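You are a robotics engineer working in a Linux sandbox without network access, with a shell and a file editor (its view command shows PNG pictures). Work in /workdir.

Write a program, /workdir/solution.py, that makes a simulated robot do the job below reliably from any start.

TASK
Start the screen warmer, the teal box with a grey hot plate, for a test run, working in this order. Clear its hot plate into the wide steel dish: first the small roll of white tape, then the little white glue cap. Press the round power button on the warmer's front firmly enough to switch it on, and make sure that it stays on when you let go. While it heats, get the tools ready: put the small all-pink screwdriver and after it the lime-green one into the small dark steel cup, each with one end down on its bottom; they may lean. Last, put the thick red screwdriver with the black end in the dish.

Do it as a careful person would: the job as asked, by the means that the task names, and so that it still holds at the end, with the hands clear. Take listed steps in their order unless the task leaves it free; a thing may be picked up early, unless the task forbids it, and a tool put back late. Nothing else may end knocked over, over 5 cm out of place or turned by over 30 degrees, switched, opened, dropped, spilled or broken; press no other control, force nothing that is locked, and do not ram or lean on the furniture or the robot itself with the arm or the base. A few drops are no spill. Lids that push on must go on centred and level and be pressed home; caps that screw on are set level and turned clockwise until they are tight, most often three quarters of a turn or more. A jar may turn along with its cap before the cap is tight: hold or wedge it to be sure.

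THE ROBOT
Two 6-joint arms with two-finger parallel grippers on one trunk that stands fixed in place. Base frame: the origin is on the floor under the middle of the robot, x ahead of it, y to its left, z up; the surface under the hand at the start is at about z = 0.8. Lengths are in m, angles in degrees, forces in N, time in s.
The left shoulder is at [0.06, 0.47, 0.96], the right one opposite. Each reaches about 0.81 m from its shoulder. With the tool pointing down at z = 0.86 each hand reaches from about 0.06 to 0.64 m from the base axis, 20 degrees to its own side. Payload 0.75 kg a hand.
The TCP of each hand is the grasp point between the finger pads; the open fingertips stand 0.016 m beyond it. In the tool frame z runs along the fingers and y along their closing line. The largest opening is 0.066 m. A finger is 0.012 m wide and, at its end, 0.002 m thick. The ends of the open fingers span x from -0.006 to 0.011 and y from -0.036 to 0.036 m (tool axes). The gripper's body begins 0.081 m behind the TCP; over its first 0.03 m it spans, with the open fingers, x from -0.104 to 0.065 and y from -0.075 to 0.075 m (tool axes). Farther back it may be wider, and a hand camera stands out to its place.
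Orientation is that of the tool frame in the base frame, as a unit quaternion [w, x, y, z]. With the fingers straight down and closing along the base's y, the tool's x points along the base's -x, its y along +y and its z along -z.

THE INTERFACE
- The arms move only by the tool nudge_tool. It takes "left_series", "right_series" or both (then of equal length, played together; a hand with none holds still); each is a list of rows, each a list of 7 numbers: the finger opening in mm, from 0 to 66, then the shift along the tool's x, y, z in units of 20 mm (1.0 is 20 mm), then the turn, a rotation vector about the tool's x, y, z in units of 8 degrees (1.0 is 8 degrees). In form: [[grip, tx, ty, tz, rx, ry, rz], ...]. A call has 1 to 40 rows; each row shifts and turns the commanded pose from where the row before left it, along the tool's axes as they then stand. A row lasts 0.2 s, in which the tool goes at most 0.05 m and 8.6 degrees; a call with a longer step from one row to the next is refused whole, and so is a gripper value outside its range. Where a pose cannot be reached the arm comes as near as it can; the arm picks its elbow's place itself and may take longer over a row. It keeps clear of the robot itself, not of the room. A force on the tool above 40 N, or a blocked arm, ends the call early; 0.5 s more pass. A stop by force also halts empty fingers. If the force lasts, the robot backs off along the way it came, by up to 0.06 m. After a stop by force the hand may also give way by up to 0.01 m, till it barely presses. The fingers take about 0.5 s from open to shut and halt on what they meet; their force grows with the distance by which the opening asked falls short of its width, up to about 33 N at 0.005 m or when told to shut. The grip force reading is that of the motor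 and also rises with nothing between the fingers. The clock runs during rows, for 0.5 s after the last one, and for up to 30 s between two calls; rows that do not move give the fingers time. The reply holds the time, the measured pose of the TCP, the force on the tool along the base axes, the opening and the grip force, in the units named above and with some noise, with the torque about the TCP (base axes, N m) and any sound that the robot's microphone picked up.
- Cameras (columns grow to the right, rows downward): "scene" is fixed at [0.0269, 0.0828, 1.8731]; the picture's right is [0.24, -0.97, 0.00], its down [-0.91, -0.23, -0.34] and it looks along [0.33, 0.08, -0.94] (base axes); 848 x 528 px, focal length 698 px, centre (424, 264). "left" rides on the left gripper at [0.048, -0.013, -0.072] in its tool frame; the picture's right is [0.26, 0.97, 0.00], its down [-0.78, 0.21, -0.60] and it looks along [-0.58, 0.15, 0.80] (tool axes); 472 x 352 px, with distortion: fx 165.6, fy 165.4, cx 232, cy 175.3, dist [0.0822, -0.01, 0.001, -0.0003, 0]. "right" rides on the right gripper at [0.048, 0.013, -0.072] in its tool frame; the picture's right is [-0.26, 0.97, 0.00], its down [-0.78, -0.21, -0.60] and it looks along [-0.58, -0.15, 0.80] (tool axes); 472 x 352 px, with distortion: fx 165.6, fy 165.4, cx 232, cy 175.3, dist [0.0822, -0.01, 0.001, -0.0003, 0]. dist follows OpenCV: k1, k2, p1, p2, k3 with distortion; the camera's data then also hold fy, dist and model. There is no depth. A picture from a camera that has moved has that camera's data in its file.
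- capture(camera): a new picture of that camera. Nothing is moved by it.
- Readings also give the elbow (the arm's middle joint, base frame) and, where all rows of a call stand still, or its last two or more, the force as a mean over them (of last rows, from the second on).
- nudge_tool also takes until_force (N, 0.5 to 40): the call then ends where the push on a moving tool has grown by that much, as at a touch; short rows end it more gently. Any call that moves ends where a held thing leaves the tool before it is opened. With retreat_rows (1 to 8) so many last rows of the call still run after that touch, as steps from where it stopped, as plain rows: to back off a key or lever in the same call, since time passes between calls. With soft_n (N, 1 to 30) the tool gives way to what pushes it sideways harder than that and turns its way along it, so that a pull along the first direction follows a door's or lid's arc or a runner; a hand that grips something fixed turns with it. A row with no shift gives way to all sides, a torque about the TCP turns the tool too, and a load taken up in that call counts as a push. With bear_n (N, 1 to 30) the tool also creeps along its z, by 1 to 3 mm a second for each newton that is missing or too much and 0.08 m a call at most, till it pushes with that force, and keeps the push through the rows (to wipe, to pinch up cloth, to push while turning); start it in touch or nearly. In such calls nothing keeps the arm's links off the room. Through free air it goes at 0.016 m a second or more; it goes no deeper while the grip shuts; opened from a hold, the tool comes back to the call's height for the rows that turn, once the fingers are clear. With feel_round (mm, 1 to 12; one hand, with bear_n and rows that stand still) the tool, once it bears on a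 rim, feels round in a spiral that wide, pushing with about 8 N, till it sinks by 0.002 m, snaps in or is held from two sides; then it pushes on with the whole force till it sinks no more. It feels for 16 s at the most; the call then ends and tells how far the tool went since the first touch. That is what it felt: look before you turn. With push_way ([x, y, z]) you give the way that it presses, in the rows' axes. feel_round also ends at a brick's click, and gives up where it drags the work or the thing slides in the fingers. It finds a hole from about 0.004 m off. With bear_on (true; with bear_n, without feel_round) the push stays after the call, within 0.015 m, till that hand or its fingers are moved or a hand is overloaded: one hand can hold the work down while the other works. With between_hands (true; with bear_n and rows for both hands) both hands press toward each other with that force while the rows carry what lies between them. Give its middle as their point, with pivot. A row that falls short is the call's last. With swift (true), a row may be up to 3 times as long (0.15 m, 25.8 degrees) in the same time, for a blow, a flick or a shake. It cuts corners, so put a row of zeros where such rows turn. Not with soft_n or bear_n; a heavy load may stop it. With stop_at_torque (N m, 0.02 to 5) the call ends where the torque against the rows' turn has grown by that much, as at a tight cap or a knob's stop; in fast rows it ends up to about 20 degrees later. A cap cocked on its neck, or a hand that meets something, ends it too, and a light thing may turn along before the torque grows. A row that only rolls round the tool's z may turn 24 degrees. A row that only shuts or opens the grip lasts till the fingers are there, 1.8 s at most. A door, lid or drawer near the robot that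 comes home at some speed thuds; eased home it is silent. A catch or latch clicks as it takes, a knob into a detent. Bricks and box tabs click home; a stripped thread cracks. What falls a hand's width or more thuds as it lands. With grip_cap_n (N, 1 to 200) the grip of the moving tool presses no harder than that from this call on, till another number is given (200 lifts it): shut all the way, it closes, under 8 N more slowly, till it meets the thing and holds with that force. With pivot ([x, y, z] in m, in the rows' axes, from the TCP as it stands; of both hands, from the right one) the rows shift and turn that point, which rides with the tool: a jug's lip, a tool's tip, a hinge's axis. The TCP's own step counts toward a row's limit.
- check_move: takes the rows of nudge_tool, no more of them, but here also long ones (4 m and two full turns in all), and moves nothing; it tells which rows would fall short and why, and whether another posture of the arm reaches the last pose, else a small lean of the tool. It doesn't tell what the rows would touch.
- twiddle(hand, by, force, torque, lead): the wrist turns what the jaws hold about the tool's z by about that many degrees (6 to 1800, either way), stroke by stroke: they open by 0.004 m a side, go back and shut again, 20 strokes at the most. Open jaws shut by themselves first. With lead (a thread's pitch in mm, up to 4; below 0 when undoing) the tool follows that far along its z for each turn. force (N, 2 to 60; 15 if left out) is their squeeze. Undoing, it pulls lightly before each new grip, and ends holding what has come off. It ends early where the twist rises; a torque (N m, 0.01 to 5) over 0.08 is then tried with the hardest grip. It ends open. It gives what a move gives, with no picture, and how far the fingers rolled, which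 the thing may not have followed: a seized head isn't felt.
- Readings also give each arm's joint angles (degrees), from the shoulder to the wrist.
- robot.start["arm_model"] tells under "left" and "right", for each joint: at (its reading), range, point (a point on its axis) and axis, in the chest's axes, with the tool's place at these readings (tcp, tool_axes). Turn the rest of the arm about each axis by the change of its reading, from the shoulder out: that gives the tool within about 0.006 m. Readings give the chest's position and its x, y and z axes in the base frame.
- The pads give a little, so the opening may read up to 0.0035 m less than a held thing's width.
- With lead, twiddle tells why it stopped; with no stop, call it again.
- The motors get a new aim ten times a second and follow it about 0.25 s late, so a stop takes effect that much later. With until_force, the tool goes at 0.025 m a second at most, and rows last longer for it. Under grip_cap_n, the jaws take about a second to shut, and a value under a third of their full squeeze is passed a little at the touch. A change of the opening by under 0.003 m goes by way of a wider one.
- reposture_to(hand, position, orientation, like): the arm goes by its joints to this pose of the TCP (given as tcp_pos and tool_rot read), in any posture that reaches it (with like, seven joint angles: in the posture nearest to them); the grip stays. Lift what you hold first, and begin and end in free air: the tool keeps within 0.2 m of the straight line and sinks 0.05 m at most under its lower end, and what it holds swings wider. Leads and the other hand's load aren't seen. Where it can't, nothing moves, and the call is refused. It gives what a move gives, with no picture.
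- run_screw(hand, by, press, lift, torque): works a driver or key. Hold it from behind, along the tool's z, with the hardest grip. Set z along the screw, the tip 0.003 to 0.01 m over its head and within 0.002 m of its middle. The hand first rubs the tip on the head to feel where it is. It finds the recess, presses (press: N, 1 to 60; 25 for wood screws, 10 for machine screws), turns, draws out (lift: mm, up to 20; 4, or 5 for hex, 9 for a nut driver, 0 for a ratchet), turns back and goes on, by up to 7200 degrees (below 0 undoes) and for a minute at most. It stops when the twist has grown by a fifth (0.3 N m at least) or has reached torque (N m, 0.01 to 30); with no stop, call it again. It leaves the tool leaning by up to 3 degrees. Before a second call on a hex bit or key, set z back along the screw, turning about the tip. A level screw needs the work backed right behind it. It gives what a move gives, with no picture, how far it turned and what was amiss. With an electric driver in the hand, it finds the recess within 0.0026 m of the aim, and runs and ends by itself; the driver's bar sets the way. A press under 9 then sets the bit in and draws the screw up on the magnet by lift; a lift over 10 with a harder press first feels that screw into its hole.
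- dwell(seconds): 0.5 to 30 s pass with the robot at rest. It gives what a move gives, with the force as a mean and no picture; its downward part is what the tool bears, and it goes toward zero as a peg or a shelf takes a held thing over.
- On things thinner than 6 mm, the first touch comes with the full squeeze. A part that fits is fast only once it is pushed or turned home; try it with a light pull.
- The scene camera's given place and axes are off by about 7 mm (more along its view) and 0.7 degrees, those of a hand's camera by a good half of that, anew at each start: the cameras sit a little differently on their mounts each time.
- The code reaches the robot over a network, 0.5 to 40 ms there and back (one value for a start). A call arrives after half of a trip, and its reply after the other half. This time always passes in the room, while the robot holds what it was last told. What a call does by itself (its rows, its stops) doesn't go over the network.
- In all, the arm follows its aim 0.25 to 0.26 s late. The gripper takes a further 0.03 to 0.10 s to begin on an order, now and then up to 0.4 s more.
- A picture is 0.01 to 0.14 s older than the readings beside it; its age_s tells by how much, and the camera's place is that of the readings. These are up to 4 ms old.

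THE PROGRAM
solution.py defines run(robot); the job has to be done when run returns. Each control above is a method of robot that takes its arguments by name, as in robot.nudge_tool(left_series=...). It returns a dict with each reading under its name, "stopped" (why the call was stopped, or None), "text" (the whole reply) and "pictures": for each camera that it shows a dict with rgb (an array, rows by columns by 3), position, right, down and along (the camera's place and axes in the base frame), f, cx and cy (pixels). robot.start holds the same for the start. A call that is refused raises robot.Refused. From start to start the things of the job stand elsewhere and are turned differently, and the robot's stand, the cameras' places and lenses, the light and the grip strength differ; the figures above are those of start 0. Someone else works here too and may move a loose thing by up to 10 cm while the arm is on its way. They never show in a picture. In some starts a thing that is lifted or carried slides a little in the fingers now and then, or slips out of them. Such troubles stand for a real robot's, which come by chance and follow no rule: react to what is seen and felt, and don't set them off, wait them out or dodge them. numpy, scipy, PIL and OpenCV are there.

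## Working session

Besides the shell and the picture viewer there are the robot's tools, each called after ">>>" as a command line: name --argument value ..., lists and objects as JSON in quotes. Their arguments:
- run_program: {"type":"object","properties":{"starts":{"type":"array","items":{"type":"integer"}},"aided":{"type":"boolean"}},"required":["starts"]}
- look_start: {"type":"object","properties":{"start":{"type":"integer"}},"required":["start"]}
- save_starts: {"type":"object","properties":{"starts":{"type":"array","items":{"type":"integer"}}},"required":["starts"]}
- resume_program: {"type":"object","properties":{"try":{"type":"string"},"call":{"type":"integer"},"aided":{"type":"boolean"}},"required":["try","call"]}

Start 0 reads:
clock: 0.0
left_tcp_pos: [0.3523, 0.4593, 1.1252]
left_tool_rot: [-0.004, 0.001, 1.0, 0.001]
left_force: [1.2, -0.4, -0.5]
left_wrist_torque: [-0.02, -0.03, -0.01]
left_opening: 0.0661
left_grip_force: 0.0
left_joint angles: [2.1, -11.1, 0.0, 89.8, -0.1, 102.0, 2.0]
left_elbow: [0.0599, 0.4699, 1.266]
right_tcp_pos: [0.2901, 0.0129, 1.0362]
right_tool_rot: [-0.003, -0.001, 1.0, -0.007]
right_force: [0.7, 2.3, 1.8]
right_wrist_torque: [-0.07, 0.07, -0.02]
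right_opening: 0.0661
right_grip_force: 0.0
right_joint angles: [64.5, 47.7, 0.0, 19.1, 0.0, 114.0, 64.4]
right_elbow: [0.1729, -0.2331, 1.1178]
chest position: [-0.0001, -0.0001, 0.96]
chest axes: [[1.0, 0.0, 0.0], [0.0, 1.0, 0.0], [0.0, 0.0, 1.0]]
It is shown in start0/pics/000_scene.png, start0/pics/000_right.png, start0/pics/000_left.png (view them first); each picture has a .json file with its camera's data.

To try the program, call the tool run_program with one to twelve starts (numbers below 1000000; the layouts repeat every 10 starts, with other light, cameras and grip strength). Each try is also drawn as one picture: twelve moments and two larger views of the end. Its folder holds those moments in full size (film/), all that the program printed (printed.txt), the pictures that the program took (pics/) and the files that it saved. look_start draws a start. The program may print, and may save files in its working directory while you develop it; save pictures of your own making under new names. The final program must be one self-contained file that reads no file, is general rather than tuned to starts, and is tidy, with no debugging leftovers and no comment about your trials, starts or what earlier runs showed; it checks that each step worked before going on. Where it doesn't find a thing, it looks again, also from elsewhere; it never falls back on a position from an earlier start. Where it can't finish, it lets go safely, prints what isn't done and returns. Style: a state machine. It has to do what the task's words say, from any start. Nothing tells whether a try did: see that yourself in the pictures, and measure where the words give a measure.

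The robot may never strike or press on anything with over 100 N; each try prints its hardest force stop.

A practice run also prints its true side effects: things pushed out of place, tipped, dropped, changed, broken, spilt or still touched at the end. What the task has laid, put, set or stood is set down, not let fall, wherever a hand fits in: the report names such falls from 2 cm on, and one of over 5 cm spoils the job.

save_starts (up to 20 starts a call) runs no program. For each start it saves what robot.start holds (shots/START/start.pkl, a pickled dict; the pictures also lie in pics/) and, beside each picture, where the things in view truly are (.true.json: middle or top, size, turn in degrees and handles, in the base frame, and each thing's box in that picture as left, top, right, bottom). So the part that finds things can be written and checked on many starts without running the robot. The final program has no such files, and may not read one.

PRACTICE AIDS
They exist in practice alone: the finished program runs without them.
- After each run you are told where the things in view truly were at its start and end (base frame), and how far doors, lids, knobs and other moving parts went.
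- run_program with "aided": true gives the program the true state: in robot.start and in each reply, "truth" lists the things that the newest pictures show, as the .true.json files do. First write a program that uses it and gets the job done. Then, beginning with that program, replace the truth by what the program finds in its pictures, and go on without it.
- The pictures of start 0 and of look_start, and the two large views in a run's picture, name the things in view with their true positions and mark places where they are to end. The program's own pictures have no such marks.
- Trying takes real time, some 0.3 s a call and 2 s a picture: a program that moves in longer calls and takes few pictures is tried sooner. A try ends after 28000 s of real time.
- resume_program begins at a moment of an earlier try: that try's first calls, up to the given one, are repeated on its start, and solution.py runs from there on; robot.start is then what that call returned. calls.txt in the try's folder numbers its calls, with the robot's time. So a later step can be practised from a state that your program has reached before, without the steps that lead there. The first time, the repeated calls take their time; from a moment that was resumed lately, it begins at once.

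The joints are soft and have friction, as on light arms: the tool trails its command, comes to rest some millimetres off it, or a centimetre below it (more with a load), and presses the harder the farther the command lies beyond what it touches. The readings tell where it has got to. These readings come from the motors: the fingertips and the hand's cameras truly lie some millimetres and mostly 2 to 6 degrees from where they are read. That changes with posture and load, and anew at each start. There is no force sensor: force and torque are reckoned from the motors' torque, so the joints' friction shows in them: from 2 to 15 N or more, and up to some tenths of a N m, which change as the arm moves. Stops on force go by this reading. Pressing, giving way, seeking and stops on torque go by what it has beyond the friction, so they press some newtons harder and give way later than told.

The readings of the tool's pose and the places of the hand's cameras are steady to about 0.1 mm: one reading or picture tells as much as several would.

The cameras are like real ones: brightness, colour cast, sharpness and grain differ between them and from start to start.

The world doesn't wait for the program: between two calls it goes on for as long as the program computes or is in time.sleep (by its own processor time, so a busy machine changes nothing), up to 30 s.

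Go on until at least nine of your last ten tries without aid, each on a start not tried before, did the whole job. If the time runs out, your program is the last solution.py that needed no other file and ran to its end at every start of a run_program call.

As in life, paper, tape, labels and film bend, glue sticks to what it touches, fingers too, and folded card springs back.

```bash
cd /workdir; ls -laR . | head -50; cat start0/pics/*.json; nproc; free -g; python3 -V; pip list 2>/dev/null
```

```text
.:
total 16
drwxr-xr-x  4 agent agent 4096 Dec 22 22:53 .
drwxr-xr-x 22 root  root  4096 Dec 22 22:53 ..
drwxr-xr-x  2 agent agent 4096 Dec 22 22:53 pics
drwxr-xr-x  3 agent agent 4096 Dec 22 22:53 start0

./pics:
total 8
drwxr-xr-x 2 agent agent 4096 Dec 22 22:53 .
drwxr-xr-x 4 agent agent 4096 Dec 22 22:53 ..

./start0:
total 12
drwxr-xr-x 3 agent agent 4096 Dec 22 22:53 .
drwxr-xr-x 4 agent agent 4096 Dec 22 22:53 ..
drwxr-xr-x 2 agent agent 4096 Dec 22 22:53 pics

./start0/pics:
total 1188
drwxr-xr-x 2 agent agent   4096 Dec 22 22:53 .
drwxr-xr-x 3 agent agent   4096 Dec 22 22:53 ..
-rw-r--r-- 1 agent agent    274 Jan  1  1970 000_left.json
-rw-r--r-- 1 agent agent 203428 Jan  1  1970 000_left.png
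-rw-r--r-- 1 agent agent    274 Jan  1  1970 000_right.json
-rw-r--r-- 1 agent agent 257671 Jan  1  1970 000_right.png
-rw-r--r-- 1 agent agent    198 Jan  1  1970 000_scene.json
-rw-r--r-- 1 agent agent 731444 Jan  1  1970 000_scene.png
{"position": [0.3046, 0.4454, 1.1972], "right": [-0.2542, 0.9672, 0.0047], "down": [0.7819, 0.2026, 0.5897], "along": [0.5693, 0.1536, -0.8076], "f": 165.6, "cx": 232.0, "cy": 175.3, "fy": 165.4, "dist": [0.0822, -0.01, 0.001, -0.0003, 0], "model": "radial", "age_s": 0.032}{"position": [0.2422, 0.0252, 1.1092], "right": [0.2548, 0.9669, -0.0136], "down": [0.7799, -0.1972, 0.594], "along": [0.5717, -0.162, -0.8043], "f": 165.6, "cx": 232.0, "cy": 175.3, "fy": 165.4, "dist": [0.0822, -0.01, 0.001, -0.0003, 0], "model": "radial", "age_s": 0.027}{"position": [0.0269, 0.0828, 1.8731], "right": [0.2395, -0.9709, 0.0], "down": [-0.9123, -0.2251, -0.3421], "along": [0.3321, 0.0819, -0.9397], "f": 698.3, "cx": 424.0, "cy": 264.0, "age_s": 0.041}2
               total        used        free      shared  buff/cache   available
Mem:               3           0           3           0           0           3
Swap:              0           0           0
Python 3.13.15
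```

View /workdir/start0/pics/000_scene.png

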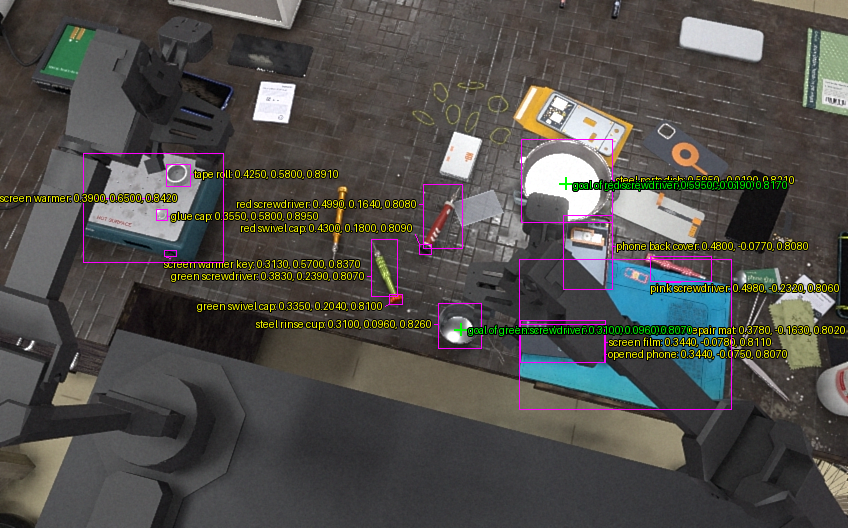

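View /workdir/start0/pics/000_right.png

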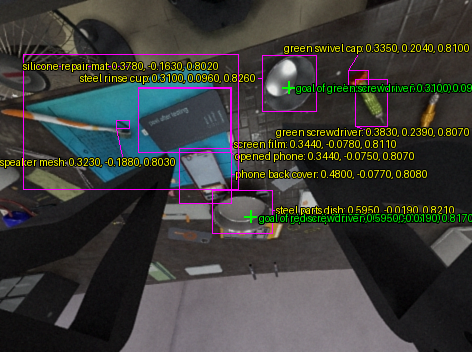

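View /workdir/start0/pics/000_left.png

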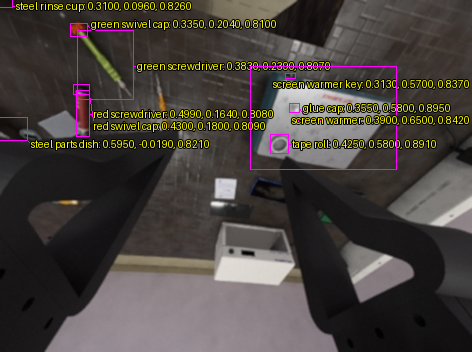

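>>> save_starts --starts '[0,1,2,3,4,5,6,7,8,9,10,11,12,13,14,15,16,17,18,19]'

```text
shots/0: start.pkl, pics/000_scene.true.json, pics/000_right.true.json, pics/000_left.true.json
shots/1: start.pkl, pics/000_scene.true.json, pics/000_right.true.json, pics/000_left.true.json
shots/2: start.pkl, pics/000_scene.true.json, pics/000_right.true.json, pics/000_left.true.json
shots/3: start.pkl, pics/000_scene.true.json, pics/000_right.true.json, pics/000_left.true.json
shots/4: start.pkl, pics/000_scene.true.json, pics/000_right.true.json, pics/000_left.true.json
shots/5: start.pkl, pics/000_scene.true.json, pics/000_right.true.json, pics/000_left.true.json
shots/6: start.pkl, pics/000_scene.true.json, pics/000_right.true.json, pics/000_left.true.json
shots/7: start.pkl, pics/000_scene.true.json, pics/000_right.true.json, pics/000_left.true.json
shots/8: start.pkl, pics/000_scene.true.json, pics/000_right.true.json, pics/000_left.true.json
shots/9: start.pkl, pics/000_scene.true.json, pics/000_right.true.json, pics/000_left.true.json
shots/10: start.pkl, pics/000_scene.true.json, pics/000_right.true.json, pics/000_left.true.json
shots/11: start.pkl, pics/000_scene.true.json, pics/000_right.true.json, pics/000_left.true.json
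shots/12: start.pkl, pics/000_scene.true.json, pics/000_right.true.json, pics/000_left.true.json
shots/13: start.pkl, pics/000_scene.true.json, pics/000_right.true.json, pics/000_left.true.json
shots/14: start.pkl, pics/000_scene.true.json, pics/000_right.true.json, pics/000_left.true.json
shots/15: start.pkl, pics/000_scene.true.json, pics/000_right.true.json, pics/000_left.true.json
shots/16: start.pkl, pics/000_scene.true.json, pics/000_right.true.json, pics/000_left.true.json
shots/17: start.pkl, pics/000_scene.true.json, pics/000_right.true.json, pics/000_left.true.json
shots/18: start.pkl, pics/000_scene.true.json, pics/000_right.true.json, pics/000_left.true.json
shots/19: start.pkl, pics/000_scene.true.json, pics/000_right.true.json, pics/000_left.true.json
```

```bash
cd /workdir; ls -R shots | head -40; python3 -c "
import numpy, scipy, cv2, PIL; print(numpy.__version__, scipy.__version__, cv2.__version__, PIL.__version__)"; python3 -c "help('modules')" 2>/dev/null | tail -80; which gcc g++ cc clang
```

```text
shots:
0
1
10
11
12
13
14
15
16
17
18
19
2
3
4
5
6
7
8
9

shots/0:
pics
start.pkl

shots/0/pics:
000_left.json
000_left.png
000_left.true.json
000_right.json
000_right.png
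000_right.true.json
000_scene.json
000_scene.png
000_scene.true.json

shots/1:
pics
start.pkl
2.3.5 1.16.1 4.12.0 12.3.0
__future__          _string             fileinput           resource
__hello__           _strptime           fnmatch             rlcompleter
__phello__          _struct             fractions           robot_link
_abc                _suggestions        fsspec              runpy
_aix_support        _symtable           ftplib              sched
_android_support    _sysconfig          functools           scipy
_apple_support      _sysconfigdata__linux_x86_64-linux-gnu gc                  secrets
_ast                _testbuffer         genericpath         select
_asyncio            _testcapi           getopt              selectors
_bisect             _testclinic         getpass             shelve
_blake2             _testclinic_limited gettext             shlex
_bz2                _testexternalinspection glfw                shutil
_codecs             _testimportmultiple glob                signal
_codecs_cn          _testinternalcapi   graphlib            site
_codecs_hk          _testlimitedcapi    grp                 smtplib
_codecs_iso2022     _testmultiphase     gzip                socket
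_codecs_jp          _testsinglephase    hashlib             socketserver
_codecs_kr          _thread             heapq               sqlite3
_codecs_tw          _threading_local    hmac                sre_compile
_collections        _tokenize           html                sre_constants
_collections_abc    _tracemalloc        http                sre_parse
_colorize           _typing             idlelib             ssl
_compat_pickle      _uuid               imaplib             stat
_compression        _warnings           importlib           statistics
_contextvars        _weakref            importlib_resources string
_csv                _weakrefset         inspect             stringprep
_ctypes             _xxtestfuzz         io                  struct
_ctypes_test        _zoneinfo           ipaddress           subprocess
_curses             abc                 itertools           symtable
_curses_panel       absl                json                sys
_datetime           antigravity         keyword             sysconfig
_dbm                argparse            linecache           syslog
_decimal            array               locale              tabnanny
_elementtree        ast                 logging             tarfile
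_functools          asyncio             lzma                tempfile
_gdbm               atexit              mailbox             termios
_hashlib            base64              marshal             test
_heapq              bdb                 math                textwrap
_imp                binascii            mimetypes           this
_interpchannels     bisect              mmap                threading
_interpqueues       builtins            modulefinder        time
_interpreters       bz2                 mujoco              timeit
_io                 cProfile            multiprocessing     tkinter
_ios_support        calendar            netrc               token
_json               cmath               ntpath              tokenize
_locale             cmd                 nturl2path          tomllib
_lsprof             code                numbers             trace
_lzma               codecs              numpy               traceback
_markupbase         codeop              opcode              tracemalloc
_md5                collections         operator            tty
_multibytecodec     colorsys            optparse            turtle
_multiprocessing    compileall          os                  turtledemo
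_opcode             concurrent          pathlib             types
_opcode_metadata    configparser        pdb                 typing
_operator           contextlib          pickle              typing_extensions
_osx_support        contextvars         pickletools         unicodedata
_pickle             copy                pkgutil             unittest
_posixshmem         copyreg             platform            urllib
_posixsubprocess    csv                 plistlib            uuid
_py_abc             ctypes              poplib              venv
_pydatetime         curses              posix               warnings
_pydecimal          cv2                 posixpath           wave
_pyio               dataclasses         pprint              weakref
_pylong             datetime            profile             webbrowser
_pyrepl             dbm                 pstats              wsgiref
_queue              decimal             pty                 xml
_random             difflib             pwd                 xmlrpc
_sha1               dis                 py_compile          xxlimited
_sha2               doctest             pyclbr              xxlimited_35
_sha3               email               pydoc               xxsubtype
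_signal             encodings           pydoc_data          zipapp
_sitebuiltins       ensurepip           pyexpat             zipfile
_socket             enum                queue               zipimport
_sqlite3            errno               quopri              zipp
_sre                etils               random              zlib
_ssl                faulthandler        re                  zoneinfo

Enter any module name to get more help.  Or, type "modules spam" to search
for modules whose name or summary contain the string "spam".
which: no gcc in (/usr/local/sbin:/usr/local/bin:/usr/sbin:/usr/bin:/sbin:/bin)
which: no g++ in (/usr/local/sbin:/usr/local/bin:/usr/sbin:/usr/bin:/sbin:/bin)
which: no cc in (/usr/local/sbin:/usr/local/bin:/usr/sbin:/usr/bin:/sbin:/bin)
which: no clang in (/usr/local/sbin:/usr/local/bin:/usr/sbin:/usr/bin:/sbin:/bin)
```

```bash
cd /workdir; cat shots/0/pics/000_scene.true.json; echo; python3 -c "
import pickle
s=pickle.load(open('shots/0/start.pkl','rb'))
for k,v in s.items():
    if k=='pictures':
        for c,p in v.items(): print(c,{a:(b if a!='rgb' else b.shape) for a,b in p.items()})
    else: print(k, v)
"
```

```text
{"time_s": 0.0, "things": [{"name": "tape roll", "centre": [0.425, 0.58, 0.891], "size": [0.033, 0.033, 0.014], "yaw": -90.0, "tilt": 0, "foot_top_z": [0.884, 0.898], "box": [166, 164, 190, 186]}, {"name": "steel parts dish", "centre": [0.595, -0.019, 0.821], "size": [0.15, 0.146, 0.042], "yaw": -90.0, "tilt": 0, "foot_top_z": [0.8, 0.842], "box": [521, 139, 612, 222]}, {"name": "glue cap", "centre": [0.355, 0.58, 0.895], "size": [0.013, 0.013, 0.022], "yaw": -90.0, "tilt": 0, "foot_top_z": [0.884, 0.906], "box": [156, 209, 167, 220]}, {"name": "screen warmer key", "centre": [0.313, 0.57, 0.837], "handles": [[0.312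, 0.57, 0.837]], "moves": "slides", "axis": [1.0, 0.0, 0.0], "now": -0.0, "shut_open": [0.0, 0.002], "box": [164, 250, 176, 256]}, {"name": "pink screwdriver", "centre": [0.498, -0.232, 0.806], "size": [0.012, 0.012, 0.102], "yaw": 83.0, "tilt": 91, "foot_top_z": [0.799, 0.813], "box": [650, 256, 711, 281]}, {"name": "steel rinse cup", "centre": [0.31, 0.096, 0.826], "size": [0.064, 0.062, 0.052], "yaw": -158.0, "tilt": 0, "foot_top_z": [0.8, 0.852], "box": [438, 303, 481, 348]}, {"name": "green screwdriver", "centre": [0.383, 0.239, 0.807], "size": [0.012, 0.012, 0.109], "yaw": -144.0, "tilt": 93, "foot_top_z": [0.798, 0.816], "box": [371, 239, 397, 296]}, {"name": "red screwdriver", "centre": [0.499, 0.164, 0.808], "size": [0.017, 0.017, 0.126], "yaw": -104.0, "tilt": 91, "foot_top_z": [0.796, 0.821], "box": [423, 184, 462, 248]}, {"name": "screen film", "centre": [0.344, -0.078, 0.811], "size": [0.07, 0.158, 0.0], "yaw": -172.0, "tilt": 1, "foot_top_z": [0.809, 0.812], "box": [520, 320, 605, 362]}, {"name": "opened phone", "centre": [0.344, -0.075, 0.807], "size": [0.074, 0.154, 0.007], "yaw": 8.0, "tilt": 179, "foot_top_z": [0.802, 0.812], "box": [520, 324, 604, 362]}, {"name": "green swivel cap", "centre": [0.335, 0.204, 0.81], "moves": "turns", "axis": [0.81, 0.59, -0.05], "pivot": [0.332, 0.202, 0.81], "now": 0.0, "shut_open": [0.0, 360.0], "box": [389, 294, 402, 304]}, {"name": "red swivel cap", "centre": [0.43, 0.18, 0.809], "moves": "turns", "axis": [0.97, -0.23, -0.01], "pivot": [0.426, 0.181, 0.809], "now": -0.0, "shut_open": [0.0, 360.0], "box": [419, 244, 431, 254]}, {"name": "speaker mesh", "centre": [0.323, -0.188, 0.803], "size": [0.02, 0.004, 0.002], "yaw": -142.0, "tilt": 0, "foot_top_z": [0.802, 0.804]}, {"name": "phone back cover", "centre": [0.48, -0.077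, 0.808], "size": [0.076, 0.156, 0.007], "yaw": 94.0, "tilt": 179, "foot_top_z": [0.802, 0.813], "box": [563, 215, 612, 289]}, {"name": "silicone repair mat", "centre": [0.378, -0.163, 0.802], "size": [0.314, 0.225, 0.004], "yaw": -90.0, "tilt": 0, "foot_top_z": [0.8, 0.804], "box": [519, 259, 731, 409]}, {"name": "screen warmer", "centre": [0.39, 0.65, 0.842], "size": [0.22, 0.15, 0.084], "yaw": -90.0, "tilt": 0, "foot_top_z": [0.8, 0.884], "box": [83, 153, 223, 262]}]}
stopped None
text clock: 0.0
left_tcp_pos: [0.3523, 0.4593, 1.1252]
left_tool_rot: [-0.004, 0.001, 1.0, 0.001]
left_force: [1.2, -0.4, -0.5]
left_wrist_torque: [-0.02, -0.03, -0.01]
left_opening: 0.0661
left_grip_force: 0.0
left_joint angles: [2.1, -11.1, 0.0, 89.8, -0.1, 102.0, 2.0]
left_elbow: [0.0599, 0.4699, 1.266]
right_tcp_pos: [0.2901, 0.0129, 1.0362]
right_tool_rot: [-0.003, -0.001, 1.0, -0.007]
right_force: [0.7, 2.3, 1.8]
right_wrist_torque: [-0.07, 0.07, -0.02]
right_opening: 0.0661
right_grip_force: 0.0
right_joint angles: [64.5, 47.7, 0.0, 19.1, 0.0, 114.0, 64.4]
right_elbow: [0.1729, -0.2331, 1.1178]
chest position: [-0.0001, -0.0001, 0.96]
chest axes: [[1.0, 0.0, 0.0], [0.0, 1.0, 0.0], [0.0, 0.0, 1.0]]
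clock 0.0
left_tcp_pos [0.3523, 0.4593, 1.1252]
left_tool_rot [-0.004, 0.001, 1.0, 0.001]
left_force [1.2, -0.4, -0.5]
left_wrist_torque [-0.02, -0.03, -0.01]
left_opening 0.0661
left_grip_force 0.0
left_joint angles [2.1, -11.1, 0.0, 89.8, -0.1, 102.0, 2.0]
left_elbow [0.0599, 0.4699, 1.266]
right_tcp_pos [0.2901, 0.0129, 1.0362]
right_tool_rot [-0.003, -0.001, 1.0, -0.007]
right_force [0.7, 2.3, 1.8]
right_wrist_torque [-0.07, 0.07, -0.02]
right_opening 0.0661
right_grip_force 0.0
right_joint angles [64.5, 47.7, 0.0, 19.1, 0.0, 114.0, 64.4]
right_elbow [0.1729, -0.2331, 1.1178]
chest position [-0.0001, -0.0001, 0.96]
chest axes [[1.0, 0.0, 0.0], [0.0, 1.0, 0.0], [0.0, 0.0, 1.0]]
scene {'position': array([0.0269, 0.0828, 1.8731]), 'right': array([ 0.2395, -0.9709,  0.    ]), 'down': array([-0.9123, -0.2251, -0.3421]), 'along': array([ 0.3321,  0.0819, -0.9397]), 'f': 698.3, 'cx': 424.0, 'cy': 264.0, 'age_s': 0.041, 'rgb': (528, 848, 3)}
right {'position': array([0.2422, 0.0252, 1.1092]), 'right': array([ 0.2548,  0.9669, -0.0136]), 'down': array([ 0.7799, -0.1972,  0.594 ]), 'along': array([ 0.5717, -0.162 , -0.8043]), 'f': 165.6, 'cx': 232.0, 'cy': 175.3, 'fy': 165.4, 'dist': array([ 0.0822, -0.01  ,  0.001 , -0.0003,  0.    ]), 'model': 'radial', 'age_s': 0.027, 'rgb': (352, 472, 3)}
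left {'position': array([0.3046, 0.4454, 1.1972]), 'right': array([-0.2542,  0.9672,  0.0047]), 'down': array([0.7819, 0.2026, 0.5897]), 'along': array([ 0.5693,  0.1536, -0.8076]), 'f': 165.6, 'cx': 232.0, 'cy': 175.3, 'fy': 165.4, 'dist': array([ 0.0822, -0.01  ,  0.001 , -0.0003,  0.    ]), 'model': 'radial', 'age_s': 0.032, 'rgb': (352, 472, 3)}
arm_model {'left': {'at': [2.15, -11.15, 0.0, 89.78, -0.05, 101.96, 2.0], 'range': [[-175.0, 175.0], [-104.0, 70.0], [0.0, 0.0], [2.0, 178.0], [-175.0, 175.0], [-105.0, 126.0], [-175.0, 175.0]], 'point': [[0.06, 0.47, -0.048], [0.06, 0.47, 0.0], [0.06, 0.47, 0.0], [0.0604, 0.47, 0.3059], [0.2564, 0.4626, 0.3453], [0.3543, 0.459, 0.365], [0.3533, 0.4591, 0.2603]], 'axis': [[0.0, 0.0, -1.0], [0.0375, 0.9993, 0.0], [0.0, 0.0, 0.0], [0.0375, 0.9993, 0.0], [-0.9797, 0.0368, -0.1971], [0.0373, 0.9993, 0.0009], [0.0103, -0.0013, 0.9999]], 'slides': [False, False, False, False, False, False, False], 'tcp': [0.3524, 0.4592, 0.1653], 'tool_axes': [[-1.0, 0.0015, 0.0095], [0.0016, 1.0, 0.0012], [-0.0095, 0.0013, -1.0]]}, 'right': {'at': [64.52, 47.71, 0.0, 19.13, 0.05, 114.03, 64.4], 'range': [[-175.0, 175.0], [-104.0, 70.0], [0.0, 0.0], [2.0, 178.0], [-175.0, 175.0], [-105.0, 126.0], [-175.0, 175.0]], 'point': [[0.06, -0.47, -0.0481], [0.06, -0.47, 0.0], [0.06, -0.47, 0.0], [0.1727, -0.2335, 0.1578], [0.2518, -0.0675, 0.2365], [0.2914, 0.0155, 0.2758], [0.2906, 0.0141, 0.1711]], 'axis': [[0.0, 0.0, 1.0], [-0.9027, 0.4302, 0.0], [0.0, 0.0, 0.0], [-0.9027, 0.4302, 0.0], [0.3955, 0.83, 0.3933], [-0.9029, 0.4299, 0.0007], [-0.0072, -0.0134, -0.9999]], 'slides': [False, False, False, False, False, False, False], 'tcp': [0.29, 0.0128, 0.0761], 'tool_axes': [[-1.0, -0.0016, 0.0064], [-0.0017, 0.9999, -0.0133], [-0.0064, -0.0134, -0.9999]]}}
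```

View /workdir/shots/0/pics/000_scene.png

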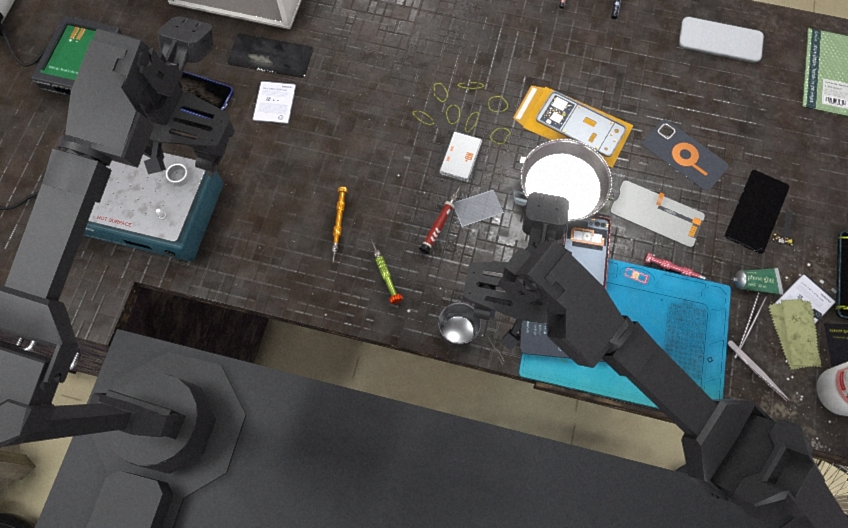

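```bash
cd /workdir; mkdir -p dev view; cat > dev/tab.py <<'E'
import json,pickle,sys,glob
names=["screen warmer","screen warmer key","tape roll","glue cap","steel parts dish","steel rinse cup","pink screwdriver","green screwdriver","green swivel cap","red screwdriver","red swivel cap","silicone repair mat"]
def truth(s):
    d={}
    for c in ['scene','left','right']:
        for t in json.load(open(f'shots/{s}/pics/000_{c}.true.json'))['things']: d.setdefault(t['name'],t)
    return d
if __name__=='__main__':
  for n in names:
    print(n)
    for s in range(20):
        t=truth(s).get(n)
        if t: print('  ',s,t['centre'],t.get('size'),t.get('yaw'),t.get('tilt'),t.get('axis',''),t.get('foot_top_z',''))
        else: print('  ',s,None)
  for s in range(20):
    st=pickle.load(open(f'shots/{s}/start.pkl','rb'))
    print(s,st['left_tcp_pos'],st['right_tcp_pos'],st['chest position'],st['pictures']['scene']['position'],st['pictures']['scene']['f'],st['pictures']['left']['f'],st['arm_model']['left']['point'][1])
E
python3 dev/tab.py
python3 - <<'E'
import cv2,numpy as np
for k in range(3):
    ims=[cv2.imread(f'/workdir/shots/{s}/pics/000_scene.png') for s in range(1+4*k,5+4*k)]
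    cv2.imwrite(f'/workdir/view/m{k}.png',np.vstack([np.hstack(ims[:2]),np.hstack(ims[2:])]))
E
```

```text
screen warmer
   0 [0.39, 0.65, 0.842] [0.22, 0.15, 0.084] -90.0 0  [0.8, 0.884]
   1 None
   2 None
   3 None
   4 None
   5 None
   6 None
   7 None
   8 None
   9 None
   10 None
   11 None
   12 None
   13 None
   14 None
   15 None
   16 None
   17 None
   18 None
   19 None
screen warmer key
   0 [0.313, 0.57, 0.837] None None None [1.0, 0.0, 0.0] 
   1 [0.313, 0.57, 0.837] None None None [1.0, 0.0, 0.0] 
   2 [0.313, 0.57, 0.837] None None None [1.0, 0.0, 0.0] 
   3 [0.313, 0.57, 0.837] None None None [1.0, 0.0, 0.0] 
   4 [0.313, 0.57, 0.837] None None None [1.0, 0.0, 0.0] 
   5 [0.313, 0.57, 0.837] None None None [1.0, 0.0, 0.0] 
   6 [0.313, 0.57, 0.837] None None None [1.0, 0.0, 0.0] 
   7 [0.313, 0.57, 0.837] None None None [1.0, 0.0, 0.0] 
   8 [0.313, 0.57, 0.837] None None None [1.0, 0.0, 0.0] 
   9 [0.313, 0.57, 0.837] None None None [1.0, 0.0, 0.0] 
   10 [0.313, 0.57, 0.837] None None None [1.0, 0.0, 0.0] 
   11 [0.313, 0.57, 0.837] None None None [1.0, 0.0, 0.0] 
   12 [0.313, 0.57, 0.837] None None None [1.0, 0.0, 0.0] 
   13 None
   14 [0.313, 0.57, 0.837] None None None [1.0, 0.0, 0.0] 
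   15 [0.313, 0.57, 0.837] None None None [1.0, 0.0, 0.0] 
   16 [0.313, 0.57, 0.837] None None None [1.0, 0.0, 0.0] 
   17 [0.313, 0.57, 0.837] None None None [1.0, 0.0, 0.0] 
   18 [0.313, 0.57, 0.837] None None None [1.0, 0.0, 0.0] 
   19 [0.313, 0.57, 0.837] None None None [1.0, 0.0, 0.0] 
tape roll
   0 [0.425, 0.58, 0.891] [0.033, 0.033, 0.014] -90.0 0  [0.884, 0.898]
   1 [0.425, 0.58, 0.891] [0.033, 0.033, 0.014] -90.0 0  [0.884, 0.898]
   2 [0.425, 0.58, 0.891] [0.033, 0.033, 0.014] -90.0 0  [0.884, 0.898]
   3 [0.425, 0.58, 0.891] [0.033, 0.033, 0.014] -90.0 0  [0.884, 0.898]
   4 [0.425, 0.58, 0.891] [0.033, 0.033, 0.014] -90.0 0  [0.884, 0.898]
   5 [0.425, 0.58, 0.891] [0.033, 0.033, 0.014] -90.0 0  [0.884, 0.898]
   6 [0.425, 0.58, 0.891] [0.033, 0.033, 0.014] -90.0 0  [0.884, 0.898]
   7 [0.425, 0.58, 0.891] [0.033, 0.033, 0.014] -90.0 0  [0.884, 0.898]
   8 [0.425, 0.58, 0.891] [0.033, 0.033, 0.014] -90.0 0  [0.884, 0.898]
   9 [0.425, 0.58, 0.891] [0.033, 0.033, 0.014] -90.0 0  [0.884, 0.898]
   10 [0.425, 0.58, 0.891] [0.033, 0.033, 0.014] -90.0 0  [0.884, 0.898]
   11 [0.425, 0.58, 0.891] [0.033, 0.033, 0.014] -90.0 0  [0.884, 0.898]
   12 [0.425, 0.58, 0.891] [0.033, 0.033, 0.014] -90.0 0  [0.884, 0.898]
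   13 [0.425, 0.58, 0.891] [0.033, 0.033, 0.014] -90.0 0  [0.884, 0.898]
   14 [0.425, 0.58, 0.891] [0.033, 0.033, 0.014] -90.0 0  [0.884, 0.898]
   15 [0.425, 0.58, 0.891] [0.033, 0.033, 0.014] -90.0 0  [0.884, 0.898]
   16 [0.425, 0.58, 0.891] [0.033, 0.033, 0.014] -90.0 0  [0.884, 0.898]
   17 [0.425, 0.58, 0.891] [0.033, 0.033, 0.014] -90.0 0  [0.884, 0.898]
   18 [0.425, 0.58, 0.891] [0.033, 0.033, 0.014] -90.0 0  [0.884, 0.898]
   19 [0.425, 0.58, 0.891] [0.033, 0.033, 0.014] -90.0 0  [0.884, 0.898]
glue cap
   0 [0.355, 0.58, 0.895] [0.013, 0.013, 0.022] -90.0 0  [0.884, 0.906]
   1 [0.355, 0.58, 0.895] [0.013, 0.013, 0.022] -90.0 0  [0.884, 0.906]
   2 [0.355, 0.58, 0.895] [0.013, 0.013, 0.022] -90.0 0  [0.884, 0.906]
   3 [0.355, 0.58, 0.895] [0.013, 0.013, 0.022] -90.0 0  [0.884, 0.906]
   4 [0.355, 0.58, 0.895] [0.013, 0.013, 0.022] -90.0 0  [0.884, 0.906]
   5 [0.355, 0.58, 0.895] [0.013, 0.013, 0.022] -90.0 0  [0.884, 0.906]
   6 None
   7 [0.355, 0.58, 0.895] [0.013, 0.013, 0.022] -90.0 0  [0.884, 0.906]
   8 [0.355, 0.58, 0.895] [0.013, 0.013, 0.022] -90.0 0  [0.884, 0.906]
   9 [0.355, 0.58, 0.895] [0.013, 0.013, 0.022] -90.0 0  [0.884, 0.906]
   10 [0.355, 0.58, 0.895] [0.013, 0.013, 0.022] -90.0 0  [0.884, 0.906]
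   11 [0.355, 0.58, 0.895] [0.013, 0.013, 0.022] -90.0 0  [0.884, 0.906]
   12 [0.355, 0.58, 0.895] [0.013, 0.013, 0.022] -90.0 0  [0.884, 0.906]
   13 [0.355, 0.58, 0.895] [0.013, 0.013, 0.022] -90.0 0  [0.884, 0.906]
   14 [0.355, 0.58, 0.895] [0.013, 0.013, 0.022] -90.0 0  [0.884, 0.906]
   15 [0.355, 0.58, 0.895] [0.013, 0.013, 0.022] -90.0 0  [0.884, 0.906]
   16 [0.355, 0.58, 0.895] [0.013, 0.013, 0.022] -90.0 0  [0.884, 0.906]
   17 [0.355, 0.58, 0.895] [0.013, 0.013, 0.022] -90.0 0  [0.884, 0.906]
   18 [0.355, 0.58, 0.895] [0.013, 0.013, 0.022] -90.0 0  [0.884, 0.906]
   19 [0.355, 0.58, 0.895] [0.013, 0.013, 0.022] -90.0 0  [0.884, 0.906]
steel parts dish
   0 [0.595, -0.019, 0.821] [0.15, 0.146, 0.042] -90.0 0  [0.8, 0.842]
   1 [0.595, -0.019, 0.821] [0.15, 0.146, 0.042] -90.0 0  [0.8, 0.842]
   2 [0.595, -0.019, 0.821] [0.15, 0.146, 0.042] -90.0 0  [0.8, 0.842]
   3 [0.595, -0.019, 0.821] [0.15, 0.146, 0.042] -90.0 0  [0.8, 0.842]
   4 [0.595, -0.019, 0.821] [0.15, 0.146, 0.042] -90.0 0  [0.8, 0.842]
   5 [0.595, -0.019, 0.821] [0.15, 0.146, 0.042] -90.0 0  [0.8, 0.842]
   6 [0.595, -0.019, 0.821] [0.15, 0.146, 0.042] -90.0 0  [0.8, 0.842]
   7 [0.595, -0.019, 0.821] [0.15, 0.146, 0.042] -90.0 0  [0.8, 0.842]
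   8 [0.595, -0.019, 0.821] [0.15, 0.146, 0.042] -90.0 0  [0.8, 0.842]
   9 [0.595, -0.019, 0.821] [0.15, 0.146, 0.042] -90.0 0  [0.8, 0.842]
   10 [0.595, -0.019, 0.821] [0.15, 0.146, 0.042] -90.0 0  [0.8, 0.842]
   11 [0.595, -0.019, 0.821] [0.15, 0.146, 0.042] -90.0 0  [0.8, 0.842]
   12 [0.595, -0.019, 0.821] [0.15, 0.146, 0.042] -90.0 0  [0.8, 0.842]
   13 [0.595, -0.019, 0.821] [0.15, 0.146, 0.042] -90.0 0  [0.8, 0.842]
   14 [0.595, -0.019, 0.821] [0.15, 0.146, 0.042] -90.0 0  [0.8, 0.842]
   15 [0.595, -0.019, 0.821] [0.15, 0.146, 0.042] -90.0 0  [0.8, 0.842]
   16 [0.595, -0.019, 0.821] [0.15, 0.146, 0.042] -90.0 0  [0.8, 0.842]
   17 [0.595, -0.019, 0.821] [0.15, 0.146, 0.042] -90.0 0  [0.8, 0.842]
   18 [0.595, -0.019, 0.821] [0.15, 0.146, 0.042] -90.0 0  [0.8, 0.842]
   19 [0.595, -0.019, 0.821] [0.15, 0.146, 0.042] -90.0 0  [0.8, 0.842]
steel rinse cup
   0 [0.31, 0.096, 0.826] [0.064, 0.062, 0.052] -158.0 0  [0.8, 0.852]
   1 [0.426, 0.064, 0.826] [0.064, 0.062, 0.052] 59.0 0  [0.8, 0.852]
   2 [0.414, 0.087, 0.826] [0.064, 0.062, 0.052] -110.0 0  [0.8, 0.852]
   3 [0.374, 0.125, 0.826] [0.064, 0.062, 0.052] 124.0 0  [0.8, 0.852]
   4 [0.439, 0.067, 0.826] [0.064, 0.062, 0.052] 26.0 0  [0.8, 0.852]
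   5 [0.336, 0.101, 0.826] [0.064, 0.062, 0.052] -19.0 0  [0.8, 0.852]
   6 [0.336, 0.089, 0.826] [0.064, 0.062, 0.052] -140.0 0  [0.8, 0.852]
   7 [0.439, 0.065, 0.826] [0.064, 0.062, 0.052] -120.0 0  [0.8, 0.852]
   8 [0.383, 0.126, 0.826] [0.064, 0.062, 0.052] -5.0 0  [0.8, 0.852]
   9 [0.354, 0.124, 0.826] [0.064, 0.062, 0.052] -140.0 0  [0.8, 0.852]
   10 [0.31, 0.096, 0.826] [0.064, 0.062, 0.052] -158.0 0  [0.8, 0.852]
   11 [0.426, 0.064, 0.826] [0.064, 0.062, 0.052] 59.0 0  [0.8, 0.852]
   12 [0.414, 0.087, 0.826] [0.064, 0.062, 0.052] -110.0 0  [0.8, 0.852]
   13 [0.374, 0.125, 0.826] [0.064, 0.062, 0.052] 124.0 0  [0.8, 0.852]
   14 [0.439, 0.067, 0.826] [0.064, 0.062, 0.052] 26.0 0  [0.8, 0.852]
   15 [0.336, 0.101, 0.826] [0.064, 0.062, 0.052] -19.0 0  [0.8, 0.852]
   16 [0.336, 0.089, 0.826] [0.064, 0.062, 0.052] -140.0 0  [0.8, 0.852]
   17 [0.439, 0.065, 0.826] [0.064, 0.062, 0.052] -120.0 0  [0.8, 0.852]
   18 [0.383, 0.126, 0.826] [0.064, 0.062, 0.052] -5.0 0  [0.8, 0.852]
   19 [0.354, 0.124, 0.826] [0.064, 0.062, 0.052] -140.0 0  [0.8, 0.852]
pink screwdriver
   0 [0.498, -0.232, 0.806] [0.012, 0.012, 0.102] 83.0 91  [0.799, 0.813]
   1 [0.498, -0.232, 0.806] [0.012, 0.012, 0.102] 83.0 91  [0.799, 0.813]
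   2 [0.498, -0.232, 0.806] [0.012, 0.012, 0.102] 83.0 91  [0.799, 0.813]
   3 [0.498, -0.232, 0.806] [0.012, 0.012, 0.102] 83.0 91  [0.799, 0.813]
   4 [0.498, -0.232, 0.806] [0.012, 0.012, 0.102] 83.0 91  [0.799, 0.813]
   5 [0.498, -0.232, 0.806] [0.012, 0.012, 0.102] 83.0 91  [0.799, 0.813]
   6 [0.498, -0.232, 0.806] [0.012, 0.012, 0.102] 83.0 91  [0.799, 0.813]
   7 [0.498, -0.232, 0.806] [0.012, 0.012, 0.102] 83.0 91  [0.799, 0.813]
   8 [0.498, -0.232, 0.806] [0.012, 0.012, 0.102] 83.0 91  [0.799, 0.813]
   9 [0.498, -0.232, 0.806] [0.012, 0.012, 0.102] 83.0 91  [0.799, 0.813]
   10 [0.498, -0.232, 0.806] [0.012, 0.012, 0.102] 83.0 91  [0.799, 0.813]
   11 [0.498, -0.232, 0.806] [0.012, 0.012, 0.102] 83.0 91  [0.799, 0.813]
   12 [0.498, -0.232, 0.806] [0.012, 0.012, 0.102] 83.0 91  [0.799, 0.813]
   13 [0.498, -0.232, 0.806] [0.012, 0.012, 0.102] 83.0 91  [0.799, 0.813]
   14 [0.498, -0.232, 0.806] [0.012, 0.012, 0.102] 83.0 91  [0.799, 0.813]
   15 [0.498, -0.232, 0.806] [0.012, 0.012, 0.102] 83.0 91  [0.799, 0.813]
   16 [0.498, -0.232, 0.806] [0.012, 0.012, 0.102] 83.0 91  [0.799, 0.813]
   17 [0.498, -0.232, 0.806] [0.012, 0.012, 0.102] 83.0 91  [0.799, 0.813]
   18 [0.498, -0.232, 0.806] [0.012, 0.012, 0.102] 83.0 91  [0.799, 0.813]
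   19 [0.498, -0.232, 0.806] [0.012, 0.012, 0.102] 83.0 91  [0.799, 0.813]
green screwdriver
   0 [0.383, 0.239, 0.807] [0.012, 0.012, 0.109] -144.0 93  [0.798, 0.816]
   1 [0.383, 0.239, 0.807] [0.012, 0.012, 0.109] -144.0 93  [0.798, 0.816]
   2 [0.383, 0.239, 0.807] [0.012, 0.012, 0.109] -144.0 93  [0.798, 0.816]
   3 [0.383, 0.239, 0.807] [0.012, 0.012, 0.109] -144.0 93  [0.798, 0.816]
   4 [0.383, 0.239, 0.807] [0.012, 0.012, 0.109] -144.0 93  [0.798, 0.816]
   5 [0.383, 0.239, 0.807] [0.012, 0.012, 0.109] -144.0 93  [0.798, 0.816]
   6 [0.383, 0.239, 0.807] [0.012, 0.012, 0.109] -144.0 93  [0.798, 0.816]
   7 [0.383, 0.239, 0.807] [0.012, 0.012, 0.109] -144.0 93  [0.798, 0.816]
   8 [0.383, 0.239, 0.807] [0.012, 0.012, 0.109] -144.0 93  [0.798, 0.816]
   9 [0.383, 0.239, 0.807] [0.012, 0.012, 0.109] -144.0 93  [0.798, 0.816]
   10 [0.383, 0.239, 0.807] [0.012, 0.012, 0.109] -144.0 93  [0.798, 0.816]
   11 [0.383, 0.239, 0.807] [0.012, 0.012, 0.109] -144.0 93  [0.798, 0.816]
   12 [0.383, 0.239, 0.807] [0.012, 0.012, 0.109] -144.0 93  [0.798, 0.816]
   13 [0.383, 0.239, 0.807] [0.012, 0.012, 0.109] -144.0 93  [0.798, 0.816]
   14 [0.383, 0.239, 0.807] [0.012, 0.012, 0.109] -144.0 93  [0.798, 0.816]
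   15 [0.383, 0.239, 0.807] [0.012, 0.012, 0.109] -144.0 93  [0.798, 0.816]
   16 [0.383, 0.239, 0.807] [0.012, 0.012, 0.109] -144.0 93  [0.798, 0.816]
   17 [0.383, 0.239, 0.807] [0.012, 0.012, 0.109] -144.0 93  [0.798, 0.816]
   18 [0.383, 0.239, 0.807] [0.012, 0.012, 0.109] -144.0 93  [0.798, 0.816]
   19 [0.383, 0.239, 0.807] [0.012, 0.012, 0.109] -144.0 93  [0.798, 0.816]
green swivel cap
   0 [0.335, 0.204, 0.81] None None None [0.81, 0.59, -0.05] 
   1 None
   2 [0.335, 0.204, 0.81] None None None [0.81, 0.59, -0.05] 
   3 None
   4 [0.336, 0.204, 0.81] None None None [0.81, 0.59, -0.05] 
   5 None
   6 [0.336, 0.204, 0.81] None None None [0.81, 0.59, -0.05] 
   7 None
   8 None
   9 None
   10 [0.336, 0.204, 0.81] None None None [0.81, 0.59, -0.05] 
   11 None
   12 None
   13 None
   14 None
   15 None
   16 [0.336, 0.204, 0.81] None None None [0.81, 0.59, -0.05] 
   17 [0.336, 0.204, 0.81] None None None [0.81, 0.59, -0.05] 
   18 [0.336, 0.204, 0.81] None None None [0.81, 0.59, -0.05] 
   19 None
red screwdriver
   0 [0.499, 0.164, 0.808] [0.017, 0.017, 0.126] -104.0 91  [0.796, 0.821]
   1 [0.499, 0.164, 0.808] [0.017, 0.017, 0.126] -104.0 91  [0.796, 0.821]
   2 [0.499, 0.164, 0.808] [0.017, 0.017, 0.126] -104.0 91  [0.796, 0.821]
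   3 [0.499, 0.164, 0.808] [0.017, 0.017, 0.126] -104.0 91  [0.796, 0.821]
   4 [0.499, 0.163, 0.808] [0.017, 0.017, 0.126] -104.0 91  [0.796, 0.821]
   5 [0.499, 0.164, 0.808] [0.017, 0.017, 0.126] -104.0 91  [0.796, 0.821]
   6 [0.499, 0.163, 0.808] [0.017, 0.017, 0.126] -104.0 91  [0.796, 0.821]
   7 [0.499, 0.164, 0.808] [0.017, 0.017, 0.126] -104.0 91  [0.796, 0.821]
   8 [0.499, 0.164, 0.808] [0.017, 0.017, 0.126] -104.0 91  [0.796, 0.821]
   9 [0.499, 0.164, 0.808] [0.017, 0.017, 0.126] -104.0 91  [0.796, 0.821]
   10 [0.499, 0.163, 0.808] [0.017, 0.017, 0.126] -104.0 91  [0.796, 0.821]
   11 [0.499, 0.164, 0.808] [0.017, 0.017, 0.126] -104.0 91  [0.796, 0.821]
   12 [0.499, 0.164, 0.808] [0.017, 0.017, 0.126] -104.0 91  [0.796, 0.821]
   13 [0.499, 0.164, 0.808] [0.017, 0.017, 0.126] -104.0 91  [0.796, 0.821]
   14 [0.499, 0.164, 0.808] [0.017, 0.017, 0.126] -104.0 91  [0.796, 0.821]
   15 [0.499, 0.164, 0.808] [0.017, 0.017, 0.126] -104.0 91  [0.796, 0.821]
   16 [0.499, 0.163, 0.808] [0.017, 0.017, 0.126] -104.0 91  [0.796, 0.821]
   17 [0.499, 0.163, 0.808] [0.017, 0.017, 0.126] -104.0 91  [0.796, 0.821]
   18 [0.499, 0.163, 0.808] [0.017, 0.017, 0.126] -104.0 91  [0.796, 0.821]
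   19 [0.499, 0.164, 0.808] [0.017, 0.017, 0.126] -104.0 91  [0.796, 0.821]
red swivel cap
   0 [0.43, 0.18, 0.809] None None None [0.97, -0.23, -0.01] 
   1 None
   2 [0.43, 0.18, 0.809] None None None [0.97, -0.23, -0.01] 
   3 None
   4 [0.43, 0.18, 0.809] None None None [0.97, -0.23, -0.01] 
   5 None
   6 [0.43, 0.18, 0.809] None None None [0.97, -0.23, -0.01] 
   7 None
   8 None
   9 None
   10 [0.43, 0.18, 0.809] None None None [0.97, -0.23, -0.01] 
   11 None
   12 None
   13 None
   14 None
   15 None
   16 [0.43, 0.18, 0.809] None None None [0.97, -0.23, -0.01] 
   17 [0.43, 0.18, 0.809] None None None [0.97, -0.23, -0.01] 
   18 [0.43, 0.18, 0.809] None None None [0.97, -0.23, -0.01] 
   19 None
silicone repair mat
   0 [0.378, -0.163, 0.802] [0.314, 0.225, 0.004] -90.0 0  [0.8, 0.804]
   1 None
   2 [0.378, -0.163, 0.802] [0.314, 0.225, 0.004] -90.0 0  [0.8, 0.804]
   3 None
   4 [0.378, -0.163, 0.802] [0.314, 0.225, 0.004] -90.0 0  [0.8, 0.804]
   5 None
   6 [0.378, -0.163, 0.802] [0.314, 0.225, 0.004] -90.0 0  [0.8, 0.804]
   7 None
   8 None
   9 None
   10 [0.378, -0.163, 0.802] [0.314, 0.225, 0.004] -90.0 0  [0.8, 0.804]
   11 None
   12 None
   13 None
   14 None
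   15 None
   16 [0.378, -0.163, 0.802] [0.314, 0.225, 0.004] -90.0 0  [0.8, 0.804]
   17 [0.378, -0.163, 0.802] [0.314, 0.225, 0.004] -90.0 0  [0.8, 0.804]
   18 [0.378, -0.163, 0.802] [0.314, 0.225, 0.004] -90.0 0  [0.8, 0.804]
   19 None
0 [0.3523, 0.4593, 1.1252] [0.2901, 0.0129, 1.0362] [-0.0001, -0.0001, 0.96] [0.0269 0.0828 1.8731] 698.3 165.6 [0.06, 0.47, 0.0]
1 [0.2836, 0.3079, 1.1688] [0.3961, -0.4693, 1.0368] [0.0, -0.0001, 0.9599] [0.352  0.2137 1.9699] 669.3 165.6 [0.06, 0.47, 0.0]
2 [0.2858, 0.339, 1.1572] [0.2894, 0.0156, 1.0358] [-0.0002, -0.0001, 0.96] [0.2045 0.2313 1.9211] 652.3 165.6 [0.06, 0.47, 0.0]
3 [0.3103, 0.4503, 1.0642] [0.3961, -0.4694, 1.0373] [-0.0, 0.0001, 0.9599] [0.5022 0.5841 2.2165] 702.9 165.6 [0.06, 0.47, 0.0]
4 [0.335, 0.3871, 1.0753] [0.2892, 0.0153, 1.0358] [-0.0001, 0.0001, 0.96] [0.2452 0.2247 1.9276] 700.9 165.6 [0.06, 0.47, 0.0]
5 [0.2879, 0.3042, 1.1576] [0.396, -0.4703, 1.0367] [-0.0001, 0.0001, 0.96] [0.4942 0.3039 1.9414] 596.5 165.6 [0.06, 0.47, 0.0]
6 [0.2446, 0.3795, 1.1162] [0.2899, 0.0049, 1.0357] [-0.0001, -0.0001, 0.96] [0.1862 0.3671 1.8963] 478.2 165.6 [0.06, 0.47, 0.0]
7 [0.3251, 0.3958, 1.0933] [0.3959, -0.4696, 1.0365] [0.0, -0.0, 0.9601] [0.1222 0.3438 1.9109] 670.9 165.6 [0.06, 0.47, 0.0]
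8 [0.3375, 0.3519, 1.1373] [0.3956, -0.47, 1.0366] [-0.0, -0.0001, 0.9602] [0.361  0.2996 1.952 ] 454.2 165.6 [0.06, 0.47, 0.0]
9 [0.2983, 0.4262, 1.1356] [0.3958, -0.4703, 1.037] [-0.0, -0.0001, 0.9602] [0.2513 0.3807 1.9238] 507.4 165.6 [0.06, 0.47, 0.0]
10 [0.3617, 0.4382, 1.1439] [0.2899, 0.0029, 1.0363] [-0.0, 0.0001, 0.9599] [0.0338 0.1387 1.8785] 678.0 165.6 [0.06, 0.47, 0.0]
11 [0.3163, 0.3734, 1.12] [0.396, -0.4692, 1.0367] [0.0, 0.0001, 0.96] [0.3095 0.3765 1.9292] 499.8 165.6 [0.06, 0.47, 0.0]
12 [0.3341, 0.471, 1.0847] [0.3959, -0.47, 1.0368] [-0.0001, 0.0, 0.9601] [ 0.5732 -0.3344  2.2518] 646.1 165.6 [0.06, 0.47, 0.0]
13 [0.1737, 0.8102, 1.057] [0.3963, -0.4695, 1.0377] [0.0, 0.0, 0.9601] [0.0934 0.0405 2.0701] 674.2 165.6 [0.06, 0.47, 0.0]
14 [0.2845, 0.3459, 1.1617] [0.3962, -0.4707, 1.0368] [0.0, 0.0001, 0.96] [0.5264 0.2829 1.9411] 725.3 165.6 [0.06, 0.47, 0.0]
15 [0.2898, 0.3502, 1.0824] [0.396, -0.4705, 1.0367] [0.0, 0.0001, 0.9598] [0.0268 0.2404 2.2773] 725.3 165.6 [0.06, 0.47, 0.0]
16 [0.2965, 0.365, 1.0651] [0.2901, 0.0022, 1.036] [-0.0, -0.0, 0.96] [0.3175 0.2846 1.9266] 459.0 165.6 [0.06, 0.47, 0.0]
17 [0.3263, 0.3558, 1.1104] [0.2894, 0.0141, 1.0358] [-0.0001, 0.0002, 0.9599] [0.185  0.3375 1.9031] 629.1 165.6 [0.06, 0.47, 0.0]
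18 [0.3157, 0.3386, 1.0877] [0.2897, 0.0053, 1.036] [-0.0001, -0.0002, 0.9601] [0.2664 0.2041 1.9305] 680.0 165.6 [0.06, 0.47, 0.0]
19 [0.3331, 0.431, 1.1422] [0.3955, -0.47, 1.0369] [-0.0, 0.0001, 0.9598] [-0.0352  0.0302  1.901 ] 652.4 165.6 [0.06, 0.47, 0.0]
```

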